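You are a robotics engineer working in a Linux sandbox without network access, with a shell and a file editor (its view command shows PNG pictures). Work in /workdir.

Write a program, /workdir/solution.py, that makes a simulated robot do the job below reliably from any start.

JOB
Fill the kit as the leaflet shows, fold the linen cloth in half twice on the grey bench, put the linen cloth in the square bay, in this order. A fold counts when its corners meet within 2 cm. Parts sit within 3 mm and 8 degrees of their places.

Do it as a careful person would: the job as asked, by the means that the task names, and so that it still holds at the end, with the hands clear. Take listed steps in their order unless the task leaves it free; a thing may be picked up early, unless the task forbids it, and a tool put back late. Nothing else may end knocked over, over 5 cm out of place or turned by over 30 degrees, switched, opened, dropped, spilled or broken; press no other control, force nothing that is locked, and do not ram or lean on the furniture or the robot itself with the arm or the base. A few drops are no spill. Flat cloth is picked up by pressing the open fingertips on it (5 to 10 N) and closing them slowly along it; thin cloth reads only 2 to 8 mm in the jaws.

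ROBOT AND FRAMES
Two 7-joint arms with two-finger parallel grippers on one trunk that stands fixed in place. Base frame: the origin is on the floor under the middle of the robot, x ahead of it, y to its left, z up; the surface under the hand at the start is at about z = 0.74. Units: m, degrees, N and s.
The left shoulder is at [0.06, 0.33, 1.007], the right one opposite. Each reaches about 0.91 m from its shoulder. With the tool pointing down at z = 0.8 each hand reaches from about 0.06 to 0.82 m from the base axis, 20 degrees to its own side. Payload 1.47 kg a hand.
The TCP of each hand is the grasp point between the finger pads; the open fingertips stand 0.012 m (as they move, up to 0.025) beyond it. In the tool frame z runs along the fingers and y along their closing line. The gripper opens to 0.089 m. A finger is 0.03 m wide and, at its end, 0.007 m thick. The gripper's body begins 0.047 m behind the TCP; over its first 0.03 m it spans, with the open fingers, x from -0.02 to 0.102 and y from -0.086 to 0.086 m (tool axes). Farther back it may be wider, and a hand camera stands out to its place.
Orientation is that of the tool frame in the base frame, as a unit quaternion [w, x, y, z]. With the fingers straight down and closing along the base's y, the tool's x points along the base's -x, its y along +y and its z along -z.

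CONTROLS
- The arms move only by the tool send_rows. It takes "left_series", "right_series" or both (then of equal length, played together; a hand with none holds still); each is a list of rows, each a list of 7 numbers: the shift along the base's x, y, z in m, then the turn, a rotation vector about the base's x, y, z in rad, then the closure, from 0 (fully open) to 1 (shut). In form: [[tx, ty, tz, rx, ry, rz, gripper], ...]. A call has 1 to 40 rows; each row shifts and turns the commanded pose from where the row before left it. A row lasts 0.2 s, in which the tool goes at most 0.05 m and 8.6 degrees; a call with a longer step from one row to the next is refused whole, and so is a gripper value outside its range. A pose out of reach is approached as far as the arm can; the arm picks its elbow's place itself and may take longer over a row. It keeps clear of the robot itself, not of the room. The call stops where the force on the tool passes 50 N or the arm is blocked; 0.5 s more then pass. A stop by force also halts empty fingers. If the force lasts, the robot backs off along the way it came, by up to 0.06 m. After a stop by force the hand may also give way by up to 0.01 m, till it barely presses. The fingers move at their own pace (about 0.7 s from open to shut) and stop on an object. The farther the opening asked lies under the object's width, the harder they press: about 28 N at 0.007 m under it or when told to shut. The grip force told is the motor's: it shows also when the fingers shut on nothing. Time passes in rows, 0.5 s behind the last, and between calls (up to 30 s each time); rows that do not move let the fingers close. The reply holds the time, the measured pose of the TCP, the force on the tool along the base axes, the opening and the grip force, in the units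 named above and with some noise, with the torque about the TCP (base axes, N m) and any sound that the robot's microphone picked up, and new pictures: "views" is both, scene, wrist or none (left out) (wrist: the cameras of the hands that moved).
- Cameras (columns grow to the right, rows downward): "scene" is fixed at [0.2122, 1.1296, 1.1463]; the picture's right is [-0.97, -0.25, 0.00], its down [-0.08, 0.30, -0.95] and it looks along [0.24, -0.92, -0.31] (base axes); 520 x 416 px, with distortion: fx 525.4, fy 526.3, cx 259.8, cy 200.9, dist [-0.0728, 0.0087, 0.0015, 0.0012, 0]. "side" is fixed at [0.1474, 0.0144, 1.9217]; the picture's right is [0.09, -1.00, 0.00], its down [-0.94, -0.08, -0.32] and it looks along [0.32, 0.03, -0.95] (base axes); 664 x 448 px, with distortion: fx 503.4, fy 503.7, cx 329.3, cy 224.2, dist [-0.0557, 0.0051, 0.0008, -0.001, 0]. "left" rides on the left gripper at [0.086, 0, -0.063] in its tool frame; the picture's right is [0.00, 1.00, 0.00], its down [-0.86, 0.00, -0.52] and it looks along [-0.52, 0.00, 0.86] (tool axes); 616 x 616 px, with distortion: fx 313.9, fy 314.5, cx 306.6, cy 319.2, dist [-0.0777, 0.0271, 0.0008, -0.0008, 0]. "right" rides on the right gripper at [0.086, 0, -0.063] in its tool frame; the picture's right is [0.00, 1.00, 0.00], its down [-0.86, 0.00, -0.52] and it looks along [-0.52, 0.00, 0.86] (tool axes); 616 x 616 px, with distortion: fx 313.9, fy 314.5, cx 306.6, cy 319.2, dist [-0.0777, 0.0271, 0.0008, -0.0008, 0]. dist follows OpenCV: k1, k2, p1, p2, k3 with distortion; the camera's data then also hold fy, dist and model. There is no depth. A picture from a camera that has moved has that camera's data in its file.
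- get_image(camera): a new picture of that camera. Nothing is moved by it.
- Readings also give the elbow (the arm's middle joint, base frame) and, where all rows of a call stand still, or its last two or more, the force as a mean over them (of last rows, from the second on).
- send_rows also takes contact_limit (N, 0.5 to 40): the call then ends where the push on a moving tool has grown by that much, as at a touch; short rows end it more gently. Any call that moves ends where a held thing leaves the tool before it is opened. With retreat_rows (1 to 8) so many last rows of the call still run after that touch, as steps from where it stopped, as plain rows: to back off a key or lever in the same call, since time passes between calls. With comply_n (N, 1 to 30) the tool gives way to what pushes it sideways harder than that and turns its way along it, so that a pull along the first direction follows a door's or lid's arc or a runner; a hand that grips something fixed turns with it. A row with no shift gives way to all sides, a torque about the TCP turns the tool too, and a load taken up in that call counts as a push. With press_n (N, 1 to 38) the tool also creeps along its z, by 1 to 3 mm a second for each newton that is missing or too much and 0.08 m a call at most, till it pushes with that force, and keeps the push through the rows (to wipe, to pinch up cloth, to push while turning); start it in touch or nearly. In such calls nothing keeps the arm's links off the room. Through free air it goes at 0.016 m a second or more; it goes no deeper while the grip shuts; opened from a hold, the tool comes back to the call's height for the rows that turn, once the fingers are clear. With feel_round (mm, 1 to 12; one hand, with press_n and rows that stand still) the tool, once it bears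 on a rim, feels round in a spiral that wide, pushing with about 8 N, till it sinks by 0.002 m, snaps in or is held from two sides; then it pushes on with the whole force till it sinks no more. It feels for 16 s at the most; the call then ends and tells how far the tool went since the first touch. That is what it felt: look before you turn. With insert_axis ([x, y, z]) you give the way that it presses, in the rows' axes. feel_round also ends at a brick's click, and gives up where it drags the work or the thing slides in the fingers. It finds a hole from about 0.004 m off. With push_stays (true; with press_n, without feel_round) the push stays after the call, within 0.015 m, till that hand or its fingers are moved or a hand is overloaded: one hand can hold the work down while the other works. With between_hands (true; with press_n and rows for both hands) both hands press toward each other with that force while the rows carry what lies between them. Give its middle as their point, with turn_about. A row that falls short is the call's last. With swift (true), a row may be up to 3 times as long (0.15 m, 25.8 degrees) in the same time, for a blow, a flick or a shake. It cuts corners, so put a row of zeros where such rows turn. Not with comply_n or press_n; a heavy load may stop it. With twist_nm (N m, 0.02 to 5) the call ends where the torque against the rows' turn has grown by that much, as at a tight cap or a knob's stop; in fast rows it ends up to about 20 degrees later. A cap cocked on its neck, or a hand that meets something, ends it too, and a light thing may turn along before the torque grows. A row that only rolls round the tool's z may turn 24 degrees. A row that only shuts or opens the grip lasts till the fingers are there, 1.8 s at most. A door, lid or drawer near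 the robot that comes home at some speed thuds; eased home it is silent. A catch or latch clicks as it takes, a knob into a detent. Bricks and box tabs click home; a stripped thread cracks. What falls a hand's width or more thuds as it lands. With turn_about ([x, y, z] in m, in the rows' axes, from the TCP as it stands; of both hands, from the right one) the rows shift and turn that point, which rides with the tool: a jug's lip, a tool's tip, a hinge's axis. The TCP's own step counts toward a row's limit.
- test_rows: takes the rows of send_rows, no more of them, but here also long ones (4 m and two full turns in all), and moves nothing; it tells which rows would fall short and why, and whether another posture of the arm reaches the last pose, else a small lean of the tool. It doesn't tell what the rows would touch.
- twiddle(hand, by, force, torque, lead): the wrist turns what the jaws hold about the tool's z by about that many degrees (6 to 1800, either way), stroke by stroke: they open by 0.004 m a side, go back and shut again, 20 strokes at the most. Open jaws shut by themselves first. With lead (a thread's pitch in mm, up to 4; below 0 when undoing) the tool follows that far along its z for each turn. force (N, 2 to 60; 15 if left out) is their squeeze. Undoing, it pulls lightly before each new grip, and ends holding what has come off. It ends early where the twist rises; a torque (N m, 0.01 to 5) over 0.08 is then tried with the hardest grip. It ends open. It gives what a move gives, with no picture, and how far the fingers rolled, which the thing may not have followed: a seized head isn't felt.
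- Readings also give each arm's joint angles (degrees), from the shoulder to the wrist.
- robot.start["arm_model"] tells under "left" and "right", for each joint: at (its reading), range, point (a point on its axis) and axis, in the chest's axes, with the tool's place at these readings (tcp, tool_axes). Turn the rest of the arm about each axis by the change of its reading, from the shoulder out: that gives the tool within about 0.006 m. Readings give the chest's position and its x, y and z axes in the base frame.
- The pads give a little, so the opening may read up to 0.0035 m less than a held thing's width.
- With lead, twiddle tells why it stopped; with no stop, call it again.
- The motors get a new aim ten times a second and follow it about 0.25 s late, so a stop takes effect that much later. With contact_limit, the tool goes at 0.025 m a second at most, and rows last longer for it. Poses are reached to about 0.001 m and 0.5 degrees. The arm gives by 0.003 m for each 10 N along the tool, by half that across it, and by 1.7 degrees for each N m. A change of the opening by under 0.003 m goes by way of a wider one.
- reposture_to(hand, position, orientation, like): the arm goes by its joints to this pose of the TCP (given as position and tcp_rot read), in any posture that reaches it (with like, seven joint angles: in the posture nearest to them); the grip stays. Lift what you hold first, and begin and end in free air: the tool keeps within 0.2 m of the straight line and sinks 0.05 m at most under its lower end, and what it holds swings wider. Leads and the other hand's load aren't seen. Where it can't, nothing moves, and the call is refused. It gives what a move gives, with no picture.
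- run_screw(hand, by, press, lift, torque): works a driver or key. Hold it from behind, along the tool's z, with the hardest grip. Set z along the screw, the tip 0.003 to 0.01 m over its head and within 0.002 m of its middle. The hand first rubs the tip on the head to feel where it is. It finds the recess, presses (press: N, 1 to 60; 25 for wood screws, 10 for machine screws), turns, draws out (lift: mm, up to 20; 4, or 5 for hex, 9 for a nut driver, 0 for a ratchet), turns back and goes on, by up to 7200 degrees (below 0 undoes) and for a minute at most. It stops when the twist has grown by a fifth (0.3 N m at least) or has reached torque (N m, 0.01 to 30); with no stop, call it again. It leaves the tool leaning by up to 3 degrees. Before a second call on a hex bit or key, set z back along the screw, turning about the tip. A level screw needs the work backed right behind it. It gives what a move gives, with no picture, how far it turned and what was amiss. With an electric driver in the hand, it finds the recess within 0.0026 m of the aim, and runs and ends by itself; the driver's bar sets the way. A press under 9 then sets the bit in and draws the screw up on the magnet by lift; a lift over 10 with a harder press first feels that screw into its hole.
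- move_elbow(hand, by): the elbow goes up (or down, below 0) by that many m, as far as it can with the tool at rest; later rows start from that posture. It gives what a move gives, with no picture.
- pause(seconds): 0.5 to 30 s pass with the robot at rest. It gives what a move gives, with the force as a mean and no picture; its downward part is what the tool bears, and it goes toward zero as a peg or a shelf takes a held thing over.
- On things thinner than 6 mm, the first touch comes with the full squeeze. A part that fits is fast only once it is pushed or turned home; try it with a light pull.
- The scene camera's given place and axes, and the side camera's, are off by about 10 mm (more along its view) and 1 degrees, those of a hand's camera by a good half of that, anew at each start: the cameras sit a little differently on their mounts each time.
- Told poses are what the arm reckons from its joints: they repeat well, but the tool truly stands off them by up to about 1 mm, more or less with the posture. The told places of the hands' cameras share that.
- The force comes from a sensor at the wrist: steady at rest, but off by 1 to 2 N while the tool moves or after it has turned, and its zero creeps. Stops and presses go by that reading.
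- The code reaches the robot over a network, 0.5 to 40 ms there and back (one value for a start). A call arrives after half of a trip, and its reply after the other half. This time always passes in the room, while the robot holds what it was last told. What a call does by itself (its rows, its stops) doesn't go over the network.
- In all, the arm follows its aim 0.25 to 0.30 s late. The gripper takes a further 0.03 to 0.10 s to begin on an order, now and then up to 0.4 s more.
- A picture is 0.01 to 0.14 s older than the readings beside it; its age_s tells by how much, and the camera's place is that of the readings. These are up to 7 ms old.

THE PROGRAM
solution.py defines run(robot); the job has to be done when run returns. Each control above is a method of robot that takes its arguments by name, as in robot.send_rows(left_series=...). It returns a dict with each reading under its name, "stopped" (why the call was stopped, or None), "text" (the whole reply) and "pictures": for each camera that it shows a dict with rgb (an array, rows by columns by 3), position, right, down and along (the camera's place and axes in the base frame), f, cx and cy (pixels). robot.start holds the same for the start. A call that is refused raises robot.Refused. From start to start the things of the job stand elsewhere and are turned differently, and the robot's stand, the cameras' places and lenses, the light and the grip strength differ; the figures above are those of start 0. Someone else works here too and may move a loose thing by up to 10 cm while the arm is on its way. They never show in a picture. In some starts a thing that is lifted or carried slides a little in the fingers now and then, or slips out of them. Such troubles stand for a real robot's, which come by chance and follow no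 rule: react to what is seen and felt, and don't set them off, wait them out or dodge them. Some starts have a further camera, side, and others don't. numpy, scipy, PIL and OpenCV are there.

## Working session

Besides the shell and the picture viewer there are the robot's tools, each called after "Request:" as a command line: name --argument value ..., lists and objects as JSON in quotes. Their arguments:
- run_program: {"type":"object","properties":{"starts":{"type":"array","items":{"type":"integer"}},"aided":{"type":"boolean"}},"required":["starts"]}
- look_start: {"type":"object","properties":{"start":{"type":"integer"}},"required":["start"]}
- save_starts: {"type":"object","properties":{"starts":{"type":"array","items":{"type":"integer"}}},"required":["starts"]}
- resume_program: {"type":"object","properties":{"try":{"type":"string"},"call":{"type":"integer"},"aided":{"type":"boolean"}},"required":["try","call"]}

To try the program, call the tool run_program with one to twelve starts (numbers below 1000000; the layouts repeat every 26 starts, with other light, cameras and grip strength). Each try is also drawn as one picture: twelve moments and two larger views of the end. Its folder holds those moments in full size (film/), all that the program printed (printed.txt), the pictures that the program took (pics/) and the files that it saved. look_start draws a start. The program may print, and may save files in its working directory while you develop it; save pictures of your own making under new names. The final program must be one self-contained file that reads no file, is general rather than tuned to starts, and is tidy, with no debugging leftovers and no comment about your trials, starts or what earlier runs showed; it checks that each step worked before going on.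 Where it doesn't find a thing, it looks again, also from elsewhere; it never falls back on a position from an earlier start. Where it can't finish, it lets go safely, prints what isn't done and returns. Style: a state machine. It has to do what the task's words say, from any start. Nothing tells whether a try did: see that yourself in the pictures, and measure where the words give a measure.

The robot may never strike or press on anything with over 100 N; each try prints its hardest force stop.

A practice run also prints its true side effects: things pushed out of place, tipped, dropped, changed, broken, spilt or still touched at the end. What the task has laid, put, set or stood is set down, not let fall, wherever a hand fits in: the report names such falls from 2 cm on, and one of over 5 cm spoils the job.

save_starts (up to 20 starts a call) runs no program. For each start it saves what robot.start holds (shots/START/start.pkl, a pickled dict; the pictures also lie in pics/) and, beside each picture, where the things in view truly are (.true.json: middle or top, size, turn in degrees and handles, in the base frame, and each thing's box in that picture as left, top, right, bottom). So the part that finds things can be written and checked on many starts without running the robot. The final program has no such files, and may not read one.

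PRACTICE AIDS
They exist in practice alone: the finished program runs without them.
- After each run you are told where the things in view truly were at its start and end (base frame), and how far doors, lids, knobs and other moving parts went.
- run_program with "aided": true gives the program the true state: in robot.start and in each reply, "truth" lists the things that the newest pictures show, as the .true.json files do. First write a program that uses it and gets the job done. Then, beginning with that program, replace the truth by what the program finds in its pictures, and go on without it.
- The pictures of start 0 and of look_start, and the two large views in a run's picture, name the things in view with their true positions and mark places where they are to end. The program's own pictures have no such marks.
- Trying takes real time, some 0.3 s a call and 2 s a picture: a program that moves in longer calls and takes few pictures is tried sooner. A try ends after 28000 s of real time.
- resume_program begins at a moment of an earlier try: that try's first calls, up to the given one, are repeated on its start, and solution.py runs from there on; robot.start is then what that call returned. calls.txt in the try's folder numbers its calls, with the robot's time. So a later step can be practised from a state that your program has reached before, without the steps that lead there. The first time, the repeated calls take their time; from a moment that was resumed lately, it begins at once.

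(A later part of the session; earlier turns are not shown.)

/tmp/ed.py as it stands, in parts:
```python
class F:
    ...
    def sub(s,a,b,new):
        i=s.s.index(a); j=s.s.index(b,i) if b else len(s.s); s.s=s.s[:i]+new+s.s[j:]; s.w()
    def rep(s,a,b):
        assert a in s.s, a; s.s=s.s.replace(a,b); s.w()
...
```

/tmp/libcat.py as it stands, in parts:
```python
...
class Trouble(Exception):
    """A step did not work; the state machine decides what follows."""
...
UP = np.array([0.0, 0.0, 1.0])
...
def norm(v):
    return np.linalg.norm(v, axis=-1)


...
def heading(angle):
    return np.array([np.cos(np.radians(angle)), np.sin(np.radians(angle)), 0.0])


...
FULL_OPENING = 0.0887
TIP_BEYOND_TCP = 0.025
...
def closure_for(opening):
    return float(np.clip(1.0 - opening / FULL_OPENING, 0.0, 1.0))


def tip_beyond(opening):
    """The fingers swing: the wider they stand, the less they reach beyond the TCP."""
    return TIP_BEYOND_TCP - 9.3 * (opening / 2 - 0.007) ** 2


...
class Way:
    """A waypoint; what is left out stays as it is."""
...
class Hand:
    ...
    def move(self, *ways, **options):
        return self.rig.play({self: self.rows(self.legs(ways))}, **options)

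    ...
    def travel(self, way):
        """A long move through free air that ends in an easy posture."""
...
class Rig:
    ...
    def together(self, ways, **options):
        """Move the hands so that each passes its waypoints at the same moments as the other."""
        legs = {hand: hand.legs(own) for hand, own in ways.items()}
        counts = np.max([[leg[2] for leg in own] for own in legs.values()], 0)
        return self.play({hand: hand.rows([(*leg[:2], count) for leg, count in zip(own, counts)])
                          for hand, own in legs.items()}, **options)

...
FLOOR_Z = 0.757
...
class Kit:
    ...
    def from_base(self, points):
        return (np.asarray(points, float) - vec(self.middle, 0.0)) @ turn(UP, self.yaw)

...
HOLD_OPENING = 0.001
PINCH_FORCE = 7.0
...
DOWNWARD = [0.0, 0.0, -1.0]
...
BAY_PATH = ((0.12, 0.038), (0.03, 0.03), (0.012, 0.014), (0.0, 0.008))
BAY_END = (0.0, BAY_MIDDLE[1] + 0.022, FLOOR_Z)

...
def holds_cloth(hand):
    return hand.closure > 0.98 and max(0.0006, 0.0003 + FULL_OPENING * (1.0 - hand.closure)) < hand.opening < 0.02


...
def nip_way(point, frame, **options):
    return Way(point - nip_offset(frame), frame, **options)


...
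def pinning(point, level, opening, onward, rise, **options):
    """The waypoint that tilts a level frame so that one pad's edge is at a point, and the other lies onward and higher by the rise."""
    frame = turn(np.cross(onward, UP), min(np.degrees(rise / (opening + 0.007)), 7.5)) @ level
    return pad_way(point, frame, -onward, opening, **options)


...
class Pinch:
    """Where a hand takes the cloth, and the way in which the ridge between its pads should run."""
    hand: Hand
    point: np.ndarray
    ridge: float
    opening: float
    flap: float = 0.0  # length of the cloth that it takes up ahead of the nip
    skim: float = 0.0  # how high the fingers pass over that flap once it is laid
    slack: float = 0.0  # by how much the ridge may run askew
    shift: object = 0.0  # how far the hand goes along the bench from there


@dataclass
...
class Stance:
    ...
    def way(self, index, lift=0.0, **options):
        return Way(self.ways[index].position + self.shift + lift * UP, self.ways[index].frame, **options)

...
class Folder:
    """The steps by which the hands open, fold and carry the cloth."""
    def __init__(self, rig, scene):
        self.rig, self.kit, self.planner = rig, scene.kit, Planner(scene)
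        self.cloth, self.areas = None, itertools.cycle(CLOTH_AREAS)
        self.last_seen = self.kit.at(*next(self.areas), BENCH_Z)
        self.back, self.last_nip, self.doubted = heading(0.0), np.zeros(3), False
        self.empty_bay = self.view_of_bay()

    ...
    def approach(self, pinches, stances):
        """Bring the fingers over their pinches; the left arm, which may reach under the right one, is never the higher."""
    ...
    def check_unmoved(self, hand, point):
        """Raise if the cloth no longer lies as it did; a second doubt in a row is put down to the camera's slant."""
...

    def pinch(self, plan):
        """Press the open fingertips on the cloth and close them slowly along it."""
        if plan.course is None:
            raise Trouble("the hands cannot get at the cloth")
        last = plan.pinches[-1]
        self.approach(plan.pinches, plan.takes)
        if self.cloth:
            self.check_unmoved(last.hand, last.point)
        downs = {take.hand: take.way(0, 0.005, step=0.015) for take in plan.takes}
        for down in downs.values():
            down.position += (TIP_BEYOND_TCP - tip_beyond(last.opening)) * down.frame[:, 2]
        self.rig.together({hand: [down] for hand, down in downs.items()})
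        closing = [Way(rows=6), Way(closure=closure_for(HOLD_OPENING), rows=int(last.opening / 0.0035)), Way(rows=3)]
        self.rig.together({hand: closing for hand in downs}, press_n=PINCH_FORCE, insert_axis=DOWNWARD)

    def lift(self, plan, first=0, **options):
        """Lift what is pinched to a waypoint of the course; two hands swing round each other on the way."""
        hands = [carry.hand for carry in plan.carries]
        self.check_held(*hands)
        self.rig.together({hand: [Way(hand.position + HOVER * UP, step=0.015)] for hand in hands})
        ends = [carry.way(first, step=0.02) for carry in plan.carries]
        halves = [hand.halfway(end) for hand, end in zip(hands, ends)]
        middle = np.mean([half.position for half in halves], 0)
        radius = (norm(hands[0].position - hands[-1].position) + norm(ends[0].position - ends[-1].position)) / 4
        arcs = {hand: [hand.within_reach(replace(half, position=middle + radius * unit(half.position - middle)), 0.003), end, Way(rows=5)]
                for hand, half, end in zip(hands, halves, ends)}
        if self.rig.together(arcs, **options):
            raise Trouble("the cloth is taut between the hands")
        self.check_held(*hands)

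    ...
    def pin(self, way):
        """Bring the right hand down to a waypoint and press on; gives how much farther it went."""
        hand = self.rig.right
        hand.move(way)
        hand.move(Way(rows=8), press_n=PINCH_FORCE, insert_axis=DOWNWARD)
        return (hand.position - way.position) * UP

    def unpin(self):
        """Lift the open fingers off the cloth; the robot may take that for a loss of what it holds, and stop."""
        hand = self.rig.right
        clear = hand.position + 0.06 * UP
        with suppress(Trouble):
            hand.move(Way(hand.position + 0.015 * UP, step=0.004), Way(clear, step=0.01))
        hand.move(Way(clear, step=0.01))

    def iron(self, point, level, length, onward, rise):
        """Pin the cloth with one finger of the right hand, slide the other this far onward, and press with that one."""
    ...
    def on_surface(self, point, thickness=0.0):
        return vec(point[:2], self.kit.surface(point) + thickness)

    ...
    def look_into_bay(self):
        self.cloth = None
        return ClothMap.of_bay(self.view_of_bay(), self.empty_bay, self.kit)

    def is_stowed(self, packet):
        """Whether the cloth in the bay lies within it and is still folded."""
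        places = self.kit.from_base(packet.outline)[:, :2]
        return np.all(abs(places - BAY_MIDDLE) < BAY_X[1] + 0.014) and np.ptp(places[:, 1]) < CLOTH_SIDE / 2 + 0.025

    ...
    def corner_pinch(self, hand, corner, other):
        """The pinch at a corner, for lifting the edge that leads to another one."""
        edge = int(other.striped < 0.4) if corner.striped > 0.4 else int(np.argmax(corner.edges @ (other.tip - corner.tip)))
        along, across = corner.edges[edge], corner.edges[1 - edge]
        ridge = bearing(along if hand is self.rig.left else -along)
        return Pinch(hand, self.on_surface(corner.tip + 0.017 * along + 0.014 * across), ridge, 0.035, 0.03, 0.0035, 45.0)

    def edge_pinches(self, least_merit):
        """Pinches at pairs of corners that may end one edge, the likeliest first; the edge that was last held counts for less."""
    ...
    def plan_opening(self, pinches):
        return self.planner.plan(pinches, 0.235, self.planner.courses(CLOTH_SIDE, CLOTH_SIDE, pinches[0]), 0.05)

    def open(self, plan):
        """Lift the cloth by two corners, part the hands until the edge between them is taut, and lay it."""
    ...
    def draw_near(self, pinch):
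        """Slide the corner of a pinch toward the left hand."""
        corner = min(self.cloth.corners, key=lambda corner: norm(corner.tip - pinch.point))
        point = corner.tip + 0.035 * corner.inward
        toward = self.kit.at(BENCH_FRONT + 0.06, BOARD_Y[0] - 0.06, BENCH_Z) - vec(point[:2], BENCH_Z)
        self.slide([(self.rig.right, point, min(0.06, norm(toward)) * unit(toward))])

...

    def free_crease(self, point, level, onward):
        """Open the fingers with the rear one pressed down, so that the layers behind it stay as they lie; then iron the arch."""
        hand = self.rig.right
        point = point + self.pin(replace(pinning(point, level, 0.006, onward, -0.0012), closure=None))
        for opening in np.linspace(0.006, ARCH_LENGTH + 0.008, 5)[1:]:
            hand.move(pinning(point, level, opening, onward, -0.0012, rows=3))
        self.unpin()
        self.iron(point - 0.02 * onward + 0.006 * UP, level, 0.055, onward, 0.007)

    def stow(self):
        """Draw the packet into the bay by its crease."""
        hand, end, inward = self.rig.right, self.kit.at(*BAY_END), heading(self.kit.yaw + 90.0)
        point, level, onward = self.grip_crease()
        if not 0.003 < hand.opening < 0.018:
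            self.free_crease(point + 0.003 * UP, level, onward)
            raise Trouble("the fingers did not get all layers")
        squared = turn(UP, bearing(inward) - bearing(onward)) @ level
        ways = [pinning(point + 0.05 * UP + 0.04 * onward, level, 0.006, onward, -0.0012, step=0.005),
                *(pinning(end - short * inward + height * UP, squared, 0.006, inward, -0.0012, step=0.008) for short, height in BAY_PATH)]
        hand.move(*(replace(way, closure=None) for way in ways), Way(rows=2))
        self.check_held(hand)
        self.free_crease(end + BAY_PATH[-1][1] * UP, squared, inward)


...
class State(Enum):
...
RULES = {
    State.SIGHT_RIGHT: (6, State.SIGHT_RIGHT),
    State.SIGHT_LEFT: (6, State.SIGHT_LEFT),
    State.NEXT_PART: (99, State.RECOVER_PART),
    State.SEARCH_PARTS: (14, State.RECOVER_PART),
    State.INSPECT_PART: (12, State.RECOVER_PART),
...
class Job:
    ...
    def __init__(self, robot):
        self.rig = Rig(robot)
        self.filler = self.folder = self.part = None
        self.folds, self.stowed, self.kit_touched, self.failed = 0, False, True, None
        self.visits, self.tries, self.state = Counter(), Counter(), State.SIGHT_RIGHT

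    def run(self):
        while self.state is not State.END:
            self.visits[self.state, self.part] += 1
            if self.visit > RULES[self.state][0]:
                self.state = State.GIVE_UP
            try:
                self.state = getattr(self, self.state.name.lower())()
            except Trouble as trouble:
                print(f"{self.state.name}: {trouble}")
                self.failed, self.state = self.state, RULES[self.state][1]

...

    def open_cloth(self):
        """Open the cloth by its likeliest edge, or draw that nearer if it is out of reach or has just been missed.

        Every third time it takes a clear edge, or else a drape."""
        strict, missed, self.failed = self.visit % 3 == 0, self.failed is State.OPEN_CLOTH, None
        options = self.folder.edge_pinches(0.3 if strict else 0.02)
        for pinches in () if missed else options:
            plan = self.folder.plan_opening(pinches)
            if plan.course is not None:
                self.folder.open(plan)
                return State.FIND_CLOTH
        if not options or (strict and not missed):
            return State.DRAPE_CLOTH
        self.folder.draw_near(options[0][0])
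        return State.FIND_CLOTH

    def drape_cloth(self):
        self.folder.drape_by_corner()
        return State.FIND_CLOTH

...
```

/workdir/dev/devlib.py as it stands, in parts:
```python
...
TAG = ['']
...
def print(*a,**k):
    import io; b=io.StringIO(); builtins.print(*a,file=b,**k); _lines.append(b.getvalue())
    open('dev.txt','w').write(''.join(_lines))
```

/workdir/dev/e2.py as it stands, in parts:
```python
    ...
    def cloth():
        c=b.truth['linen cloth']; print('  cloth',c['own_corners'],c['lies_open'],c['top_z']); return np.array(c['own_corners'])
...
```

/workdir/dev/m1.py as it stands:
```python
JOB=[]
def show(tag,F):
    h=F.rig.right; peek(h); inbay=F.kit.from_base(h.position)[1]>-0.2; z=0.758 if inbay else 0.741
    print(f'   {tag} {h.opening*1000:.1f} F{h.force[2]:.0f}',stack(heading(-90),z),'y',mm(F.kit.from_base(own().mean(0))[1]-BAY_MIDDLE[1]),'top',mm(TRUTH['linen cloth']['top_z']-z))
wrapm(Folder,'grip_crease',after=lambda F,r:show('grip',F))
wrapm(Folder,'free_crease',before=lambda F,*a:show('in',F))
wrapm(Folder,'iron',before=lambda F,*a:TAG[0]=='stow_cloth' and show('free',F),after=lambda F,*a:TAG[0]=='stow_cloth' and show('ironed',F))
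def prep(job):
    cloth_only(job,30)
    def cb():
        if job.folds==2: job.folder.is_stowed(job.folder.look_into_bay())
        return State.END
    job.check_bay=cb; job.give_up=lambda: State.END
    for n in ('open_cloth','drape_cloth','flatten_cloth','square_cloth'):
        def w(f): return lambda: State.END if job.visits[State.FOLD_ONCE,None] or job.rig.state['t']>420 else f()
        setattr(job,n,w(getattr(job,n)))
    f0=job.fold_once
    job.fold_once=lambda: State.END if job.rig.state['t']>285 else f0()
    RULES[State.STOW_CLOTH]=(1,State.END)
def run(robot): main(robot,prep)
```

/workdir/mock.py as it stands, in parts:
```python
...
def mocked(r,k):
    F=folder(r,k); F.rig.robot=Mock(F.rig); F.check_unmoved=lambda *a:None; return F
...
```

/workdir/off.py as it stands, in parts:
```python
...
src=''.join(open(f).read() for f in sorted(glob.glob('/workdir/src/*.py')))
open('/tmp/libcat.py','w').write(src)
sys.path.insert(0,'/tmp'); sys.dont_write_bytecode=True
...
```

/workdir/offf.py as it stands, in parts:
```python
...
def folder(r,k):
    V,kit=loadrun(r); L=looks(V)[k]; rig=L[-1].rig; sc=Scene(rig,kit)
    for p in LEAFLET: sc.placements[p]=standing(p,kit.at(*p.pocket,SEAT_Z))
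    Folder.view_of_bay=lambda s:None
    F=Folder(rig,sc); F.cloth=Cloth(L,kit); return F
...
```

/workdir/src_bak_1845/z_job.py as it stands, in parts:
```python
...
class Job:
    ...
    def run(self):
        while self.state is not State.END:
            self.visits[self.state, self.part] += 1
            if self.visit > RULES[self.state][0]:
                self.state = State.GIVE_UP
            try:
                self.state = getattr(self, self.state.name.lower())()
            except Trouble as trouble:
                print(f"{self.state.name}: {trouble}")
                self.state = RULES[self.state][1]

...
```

View /workdir/v/a.png

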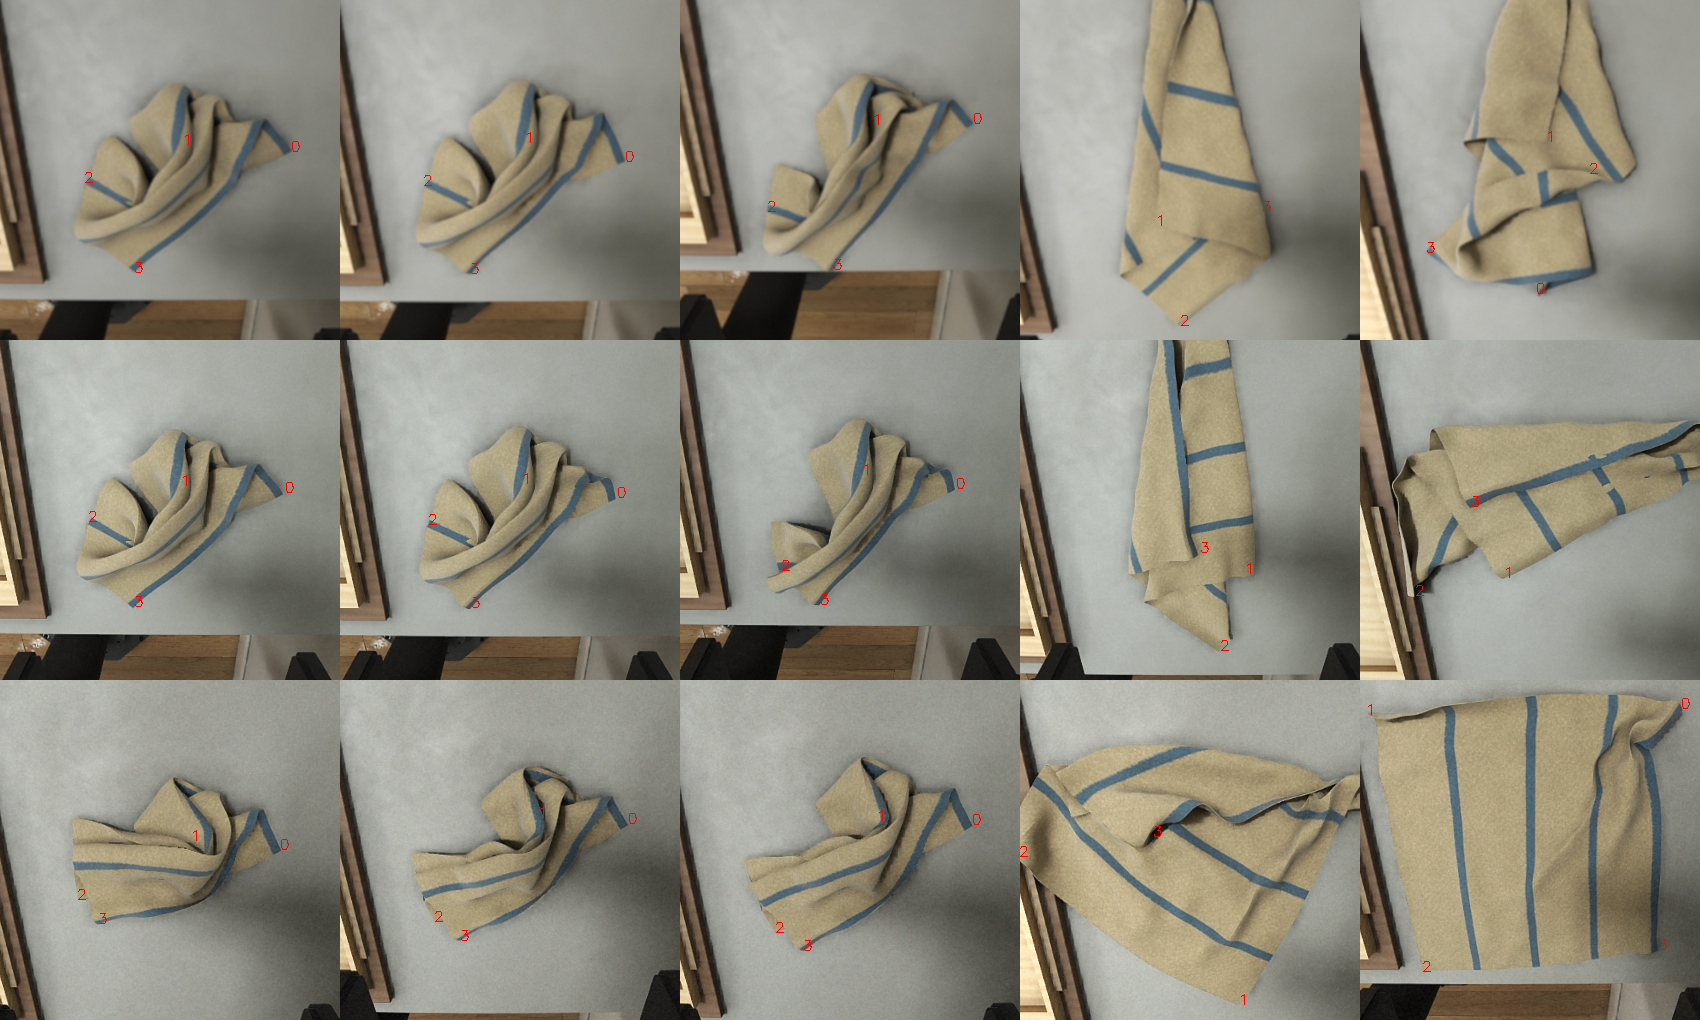

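```bash
cd /workdir && PYTHONPATH=/tmp python3 - <<'E'
from ed import F
f=F('i_folder.py')
f.rep("BAY_MIDDLE[1] + 0.022, FLOOR_Z)","BAY_MIDDLE[1] + 0.027, FLOOR_Z)")
f.rep("""    shift: object = 0.0  # how far the hand goes along the bench from there
""","""    shift: object = 0.0  # how far the hand goes along the bench from there
    retries: tuple = ()  # after a miss: shifts of the point, each with its opening
""")
f.sub("""    def pinch(self, plan):""","""    def lift(self, plan""",'''    def close_on(self, downs):
        """Bring hands down to waypoints, press their open fingertips on the cloth and close them slowly along it."""
        opening = FULL_OPENING * (1.0 - min(down.closure for down in downs.values()))
        self.rig.together({hand: [replace(down, position=down.position + (TIP_BEYOND_TCP - tip_beyond(opening)) * down.frame[:, 2])]
                           for hand, down in downs.items()})
        closing = [Way(rows=6), Way(closure=closure_for(HOLD_OPENING), rows=int(opening / 0.0035 + 0.01)), Way(rows=3)]
        self.rig.together({hand: closing for hand in downs}, press_n=PINCH_FORCE, insert_axis=DOWNWARD)

    def pinch(self, plan):
        """Take the cloth with all hands of a plan; one that misses tries again nearby."""
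        if plan.course is None:
            raise Trouble("the hands cannot get at the cloth")
        self.approach(plan.pinches, plan.takes)
        if self.cloth:
            self.check_unmoved(plan.pinches[-1].hand, plan.pinches[-1].point)
        self.close_on({take.hand: take.way(0, 0.005, step=0.015, closure=take.hand.closure) for take in plan.takes})
        for pinch, take in zip(plan.pinches, plan.takes):
            for shift, opening in pinch.retries:
                if not holds_cloth(pinch.hand):
                    down = replace(take, shift=shift).way(0, 0.005, step=0.005, closure=closure_for(opening))
                    pinch.hand.move(Way(pinch.hand.position + 0.02 * UP, step=0.005))
                    pinch.hand.move(replace(down, position=down.position + 0.015 * UP, rows=4))
                    self.close_on({pinch.hand: down})
        self.left_missed = len(plan.takes) > 1 and not holds_cloth(self.rig.left)

''')
f.rep("self.back, self.last_nip, self.doubted = heading(0.0), np.zeros(3), False","self.back, self.last_nip = heading(0.0), np.zeros(3)\n        self.doubted = self.left_missed = False")
f.rep("""        return Pinch(hand, self.on_surface(corner.tip + 0.017 * along + 0.014 * across), ridge, 0.035, 0.03, 0.0035, 45.0)""",
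"""        retries = ((-0.006 * along - 0.004 * across, 0.028), (0.004 * along + 0.002 * across, 0.042))
        return Pinch(hand, self.on_surface(corner.tip + 0.017 * along + 0.014 * across), ridge, 0.035, 0.03, 0.0035, 45.0, retries=retries)""")
f.rep("""        corner = min(self.cloth.corners, key=lambda corner: norm(corner.tip - pinch.point))
""","""        self.left_missed = False
        corner = min(self.cloth.corners, key=lambda corner: norm(corner.tip - pinch.point))
""")
f.sub("""    def free_crease(self""","""    def stow(self""",'''    def stroke(self, point, level, shift, force=3.0):
        """Draw the top layer along with the right hand's shut fingers."""
        hand = self.rig.right
        hand.move(nip_way(point + 0.05 * UP, level, closure=closure_for(0.004), rows=4), nip_way(point, level, step=0.008))
        hand.move(Way(rows=12), press_n=force, insert_axis=DOWNWARD)
        hand.move(Way(hand.position + shift, step=0.002), Way(rows=2))
        self.unpin()

    def free_crease(self, point, level, onward):
        """Open the fingers with the rear one pressed down, iron the arch, and take back what the arch has drawn in of the top layer."""
        hand = self.rig.right
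        point = point + self.pin(replace(pinning(point, level, 0.006, onward, -0.0012), closure=None))
        for opening in np.linspace(0.006, 0.05, 5)[1:]:
            hand.move(pinning(point, level, opening, onward, -0.0012, rows=3))
        self.unpin()
        self.iron(point - 0.02 * onward + 0.006 * UP, level, 0.055, onward, 0.0035)
        self.stroke(point - 0.04 * onward + 0.035 * np.cross(UP, onward) + 0.006 * UP, level, -0.012 * onward)

''')
f=F('z_job.py')
f.rep("self.folds, self.stowed, self.kit_touched, self.failed = 0, False, True, None","self.folds = self.openings = self.draws = 0\n        self.stowed, self.kit_touched = False, True")
f.rep("self.failed, self.state = self.state, RULES[self.state][1]","self.state = RULES[self.state][1]")
f.sub("    def open_cloth(self):","    def drape_cloth",'''    def open_cloth(self):
        """Open the cloth by its likeliest edge, or draw that nearer if the left hand does not get it; else drape the cloth.

        Every third time, only a clear edge will do."""
        options = self.folder.edge_pinches(0.3 if self.openings % 3 == 2 else 0.02)
        for pinches in () if self.folder.left_missed else options:
            plan = self.folder.plan_opening(pinches)
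            if plan.course is not None:
                self.openings, self.draws = self.openings + 1, 0
                self.folder.open(plan)
                return State.FIND_CLOTH
        if options and self.draws < 2:
            self.draws += 1
            self.folder.draw_near(options[0][0])
            return State.FIND_CLOTH
        self.openings = self.draws = 0
        return State.DRAPE_CLOTH

''')
E
python3 - <<'E'
s=open('/workdir/dev/m1.py').read()
s=s.replace("def prep(job):","""_stroke=Folder.stroke
def stroke(F,point,level,shift):
    _stroke(F,point,level,shift); show('stroke3',F)
    if F.kit.from_base(point)[1]>-0.2:
        F.is_stowed(F.look_into_bay()); h=F.rig.right; h.travel(nip_way(point+0.12*UP,level))
        _stroke(F,point+shift,level,-shift,6.0); show('fwd6',F)
        _stroke(F,point,level,shift,1.5); show('stroke1.5',F)
Folder.stroke=stroke
_co=Folder.close_on
def co(F,downs):
    _co(F,downs)
    if TAG[0]=='open_cloth' and (len(downs)==1 or not all(map(holds_cloth,downs))): print('   closed',' '.join(f'{h.side} {h.opening*1000:.1f}' for h in downs))
Folder.close_on=co
def prep(job):""")
s=s.replace("""        if job.folds==2: job.folder.is_stowed(job.folder.look_into_bay())
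""","")
s=s.replace("t']>420","t']>330")
open('/workdir/dev/m1.py','w').write(s)
E
./mk.sh dev/m0.py dev/m1.py && cat > t.py <<'E'
import mock, libcat
from mock import *
mock.VERB=True
F=mocked('116_start74',6); F.back=heading(-90); F.stow()
import importlib
ns={}; exec(open('/tmp/libcat.py').read(),ns)
F=mocked('117_start46',0); P=F.edge_pinches(0.02)[0]; plan=F.plan_opening(P)
libcat.holds_cloth=lambda h:False
import types; f=ns['Folder'].pinch; types.FunctionType(f.__code__,libcat.__dict__)(F,plan)
E
./py t.py | tail -34 | cut -c1-100
```

```text
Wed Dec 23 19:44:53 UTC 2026
    right 2 [ 0.5123 -0.1217  0.7936] -180.0 [ 3.2  0.  -0. ] 0.055 {}
    right 10 [ 0.5123 -0.1201  0.7916] -180.0 [-0.9 -0.   0. ] 0.055 {'press_n': 6.0, 'insert_axis':
    right 9 [ 0.5123 -0.1201  0.8516] -180.0 [-0.9 -0.   0. ] 0.055 {}
    right 1 [ 0.5123 -0.1201  0.8516] -180.0 [-0.9 -0.   0. ] 0.055 {}
    right 11 [ 0.4776 -0.1682  0.796 ] -180.0 [-0. -0.  0.] 0.004 {}
    right 12 [ 0.4776 -0.1682  0.796 ] -180.0 [-0. -0.  0.] 0.004 {'press_n': 3.0, 'insert_axis': [0
    right 8 [ 0.4777 -0.1802  0.796 ] -180.0 [-0. -0.  0.] 0.004 {}
    right 9 [ 0.4777 -0.1802  0.856 ] -180.0 [-0. -0.  0.] 0.004 {}
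    right 1 [ 0.4777 -0.1802  0.856 ] -180.0 [-0. -0.  0.] 0.004 {}
    right 1 [ 0.6126 -0.3024  0.9802] -110.0 [ 3.8 -1.2  0. ] 0.035 {}
    left 1 [0.3601 0.5002 1.0601] -180.0 [ 0.1 -0.1  0. ] 0.035 {}
    left 12 [ 0.4478 -0.2231  0.92  ] 150.0 [-15.1 -25.9   0. ] 0.035 {}
    left 2 [ 0.4478 -0.2231  0.8492] 150.0 [-15.1 -25.9   0. ] 0.035 {}
    right 2 [ 0.5606 -0.3473  0.845 ] 47.0 [ 0. -0.  0.] 0.035 {}
    left 6 [ 0.4483 -0.2234  0.7733] 150.0 [-15.1 -25.9   0. ] 0.035 {}
    right 6 [ 0.5606 -0.3473  0.769 ] 47.0 [ 0. -0.  0.] 0.035 {}
    left 19 [ 0.4483 -0.2234  0.7733] 150.0 [-15.1 -25.9   0. ] 0.001 {'press_n': 7.0, 'insert_axis'
    right 19 [ 0.5606 -0.3473  0.769 ] 47.0 [ 0. -0.  0.] 0.001 {'press_n': 7.0, 'insert_axis': [0.0
    left 4 [ 0.4483 -0.2234  0.7933] 150.0 [-15.1 -25.9   0. ] 0.001 {}
    left 4 [ 0.4411 -0.222   0.7892] 150.0 [-15.1 -25.9   0. ] 0.028 {}
    left 4 [ 0.4413 -0.2221  0.7738] 150.0 [-15.1 -25.9   0. ] 0.028 {}
    left 17 [ 0.4413 -0.2221  0.7738] 150.0 [-15.1 -25.9   0. ] 0.001 {'press_n': 7.0, 'insert_axis'
    left 4 [ 0.4413 -0.2221  0.7938] 150.0 [-15.1 -25.9   0. ] 0.001 {}
    left 4 [ 0.4519 -0.2244  0.7892] 150.0 [-15.1 -25.9   0. ] 0.042 {}
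    left 4 [ 0.4527 -0.2249  0.7726] 150.0 [-15.1 -25.9   0. ] 0.042 {}
    left 21 [ 0.4527 -0.2249  0.7726] 150.0 [-15.1 -25.9   0. ] 0.001 {'press_n': 7.0, 'insert_axis'
    right 4 [ 0.5606 -0.3473  0.789 ] 47.0 [ 0. -0.  0.] 0.001 {}
    right 4 [ 0.5589 -0.355   0.785 ] 47.0 [ 0. -0.  0.] 0.028 {}
    right 4 [ 0.5589 -0.355   0.7695] 47.0 [ 0. -0.  0.] 0.028 {}
    right 17 [ 0.5589 -0.355   0.7695] 47.0 [ 0. -0.  0.] 0.001 {'press_n': 7.0, 'insert_axis': [0.0
    right 4 [ 0.5589 -0.355   0.7895] 47.0 [ 0. -0.  0.] 0.001 {}
    right 4 [ 0.5622 -0.3427  0.785 ] 47.0 [ 0. -0.  0.] 0.042 {}
    right 4 [ 0.5622 -0.3427  0.7682] 47.0 [ 0. -0.  0.] 0.042 {}
    right 21 [ 0.5622 -0.3427  0.7682] 47.0 [ 0. -0.  0.] 0.001 {'press_n': 7.0, 'insert_axis': [0.0
```

```bash
cd /workdir && ls && wc -l src/*.py dev/*.py && cat dev/m1.py
```

```text
__pycache__
crop.py
cshow
dev
ex
exn
last.sh
lastp.py
layouts.pkl
maps.py
mk.sh
mock.py
mont.py
off.py
offf.py
pics
py
qx
qy
rs
rsm
runs
sh
sheet.py
shots
show
solution.py
src
src_bak_0850
src_bak_1220
src_bak_1335
src_bak_1525
src_bak_1630
src_bak_1845
st
start0
stats.py
t.py
t1.py
t2.py
t3.py
t4.py
t5.py
t6.py
t7.py
t8.py
t9.py
tips.py
v
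    88 src/a_base.py
   285 src/b_motion.py
   107 src/c_camera.py
   232 src/d_kit.py
   241 src/e_parts.py
   158 src/f_plan.py
   184 src/g_filler.py
   245 src/h_cloth.py
   716 src/i_folder.py
   258 src/z_job.py
    21 dev/a1.py
     2 dev/arm.py
    57 dev/cl0.py
    17 dev/cl1.py
    38 dev/devlib.py
    26 dev/e1.py
    14 dev/e10.py
    27 dev/e2.py
    16 dev/e3.py
    30 dev/e4.py
    15 dev/e5.py
    15 dev/e6.py
    28 dev/e7.py
    22 dev/e8.py
    18 dev/e9.py
    16 dev/f1.py
    19 dev/f2.py
    45 dev/g0.py
    10 dev/g1.py
     7 dev/g2.py
    12 dev/g3.py
    17 dev/g4.py
    12 dev/g5.py
     8 dev/g6.py
    15 dev/g7.py
    14 dev/g8.py
    10 dev/g9.py
    23 dev/h0.py
   135 dev/i0.py
    14 dev/i1.py
     4 dev/i2.py
    16 dev/j0.py
    11 dev/j1.py
    40 dev/j2.py
    43 dev/k1.py
    39 dev/k2.py
    93 dev/k3.py
    26 dev/kin.py
    49 dev/lib0.py
    85 dev/m0.py
    32 dev/m1.py
     4 dev/m2.py
    23 dev/m3.py
    23 dev/n1.py
    25 dev/r0.py
    41 dev/r1.py
     7 dev/r10.py
    21 dev/r11.py
    31 dev/r12.py
    36 dev/r13.py
    21 dev/r14.py
    24 dev/r15.py
    22 dev/r16.py
    20 dev/r17.py
    17 dev/r18.py
    12 dev/r19.py
     7 dev/r2.py
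    38 dev/r20.py
    51 dev/r21.py
    10 dev/r3.py
    24 dev/r4.py
    28 dev/r5.py
    42 dev/r6.py
    22 dev/r7.py
    21 dev/r8.py
    26 dev/r9.py
    10 dev/rr.py
    35 dev/s1.py
    20 dev/s2.py
    24 dev/t_col.py
    23 dev/t_fold.py
    35 dev/t_parts.py
    26 dev/t_plan.py
  4424 total
JOB=[]
def show(tag,F):
    h=F.rig.right; peek(h); inbay=F.kit.from_base(h.position)[1]>-0.2; z=0.758 if inbay else 0.741
    print(f'   {tag} {h.opening*1000:.1f} F{h.force[2]:.0f}',stack(heading(-90),z),'y',mm(F.kit.from_base(own().mean(0))[1]-BAY_MIDDLE[1]),'top',mm(TRUTH['linen cloth']['top_z']-z))
wrapm(Folder,'grip_crease',after=lambda F,r:show('grip',F))
wrapm(Folder,'free_crease',before=lambda F,*a:show('in',F))
wrapm(Folder,'iron',before=lambda F,*a:TAG[0]=='stow_cloth' and show('free',F),after=lambda F,*a:TAG[0]=='stow_cloth' and show('ironed',F))
_stroke=Folder.stroke
def stroke(F,point,level,shift):
    _stroke(F,point,level,shift); show('stroke3',F)
    if F.kit.from_base(point)[1]>-0.2:
        F.is_stowed(F.look_into_bay()); h=F.rig.right; h.travel(nip_way(point+0.12*UP,level))
        _stroke(F,point+shift,level,-shift,6.0); show('fwd6',F)
        _stroke(F,point,level,shift,1.5); show('stroke1.5',F)
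Folder.stroke=stroke
_co=Folder.close_on
def co(F,downs):
    _co(F,downs)
    if TAG[0]=='open_cloth' and (len(downs)==1 or not all(map(holds_cloth,downs))): print('   closed',' '.join(f'{h.side} {h.opening*1000:.1f}' for h in downs))
Folder.close_on=co
def prep(job):
    cloth_only(job,30)
    def cb():
        return State.END
    job.check_bay=cb; job.give_up=lambda: State.END
    for n in ('open_cloth','drape_cloth','flatten_cloth','square_cloth'):
        def w(f): return lambda: State.END if job.visits[State.FOLD_ONCE,None] or job.rig.state['t']>330 else f()
        setattr(job,n,w(getattr(job,n)))
    f0=job.fold_once
    job.fold_once=lambda: State.END if job.rig.state['t']>285 else f0()
    RULES[State.STOW_CLOTH]=(1,State.END)
def run(robot): main(robot,prep)
```

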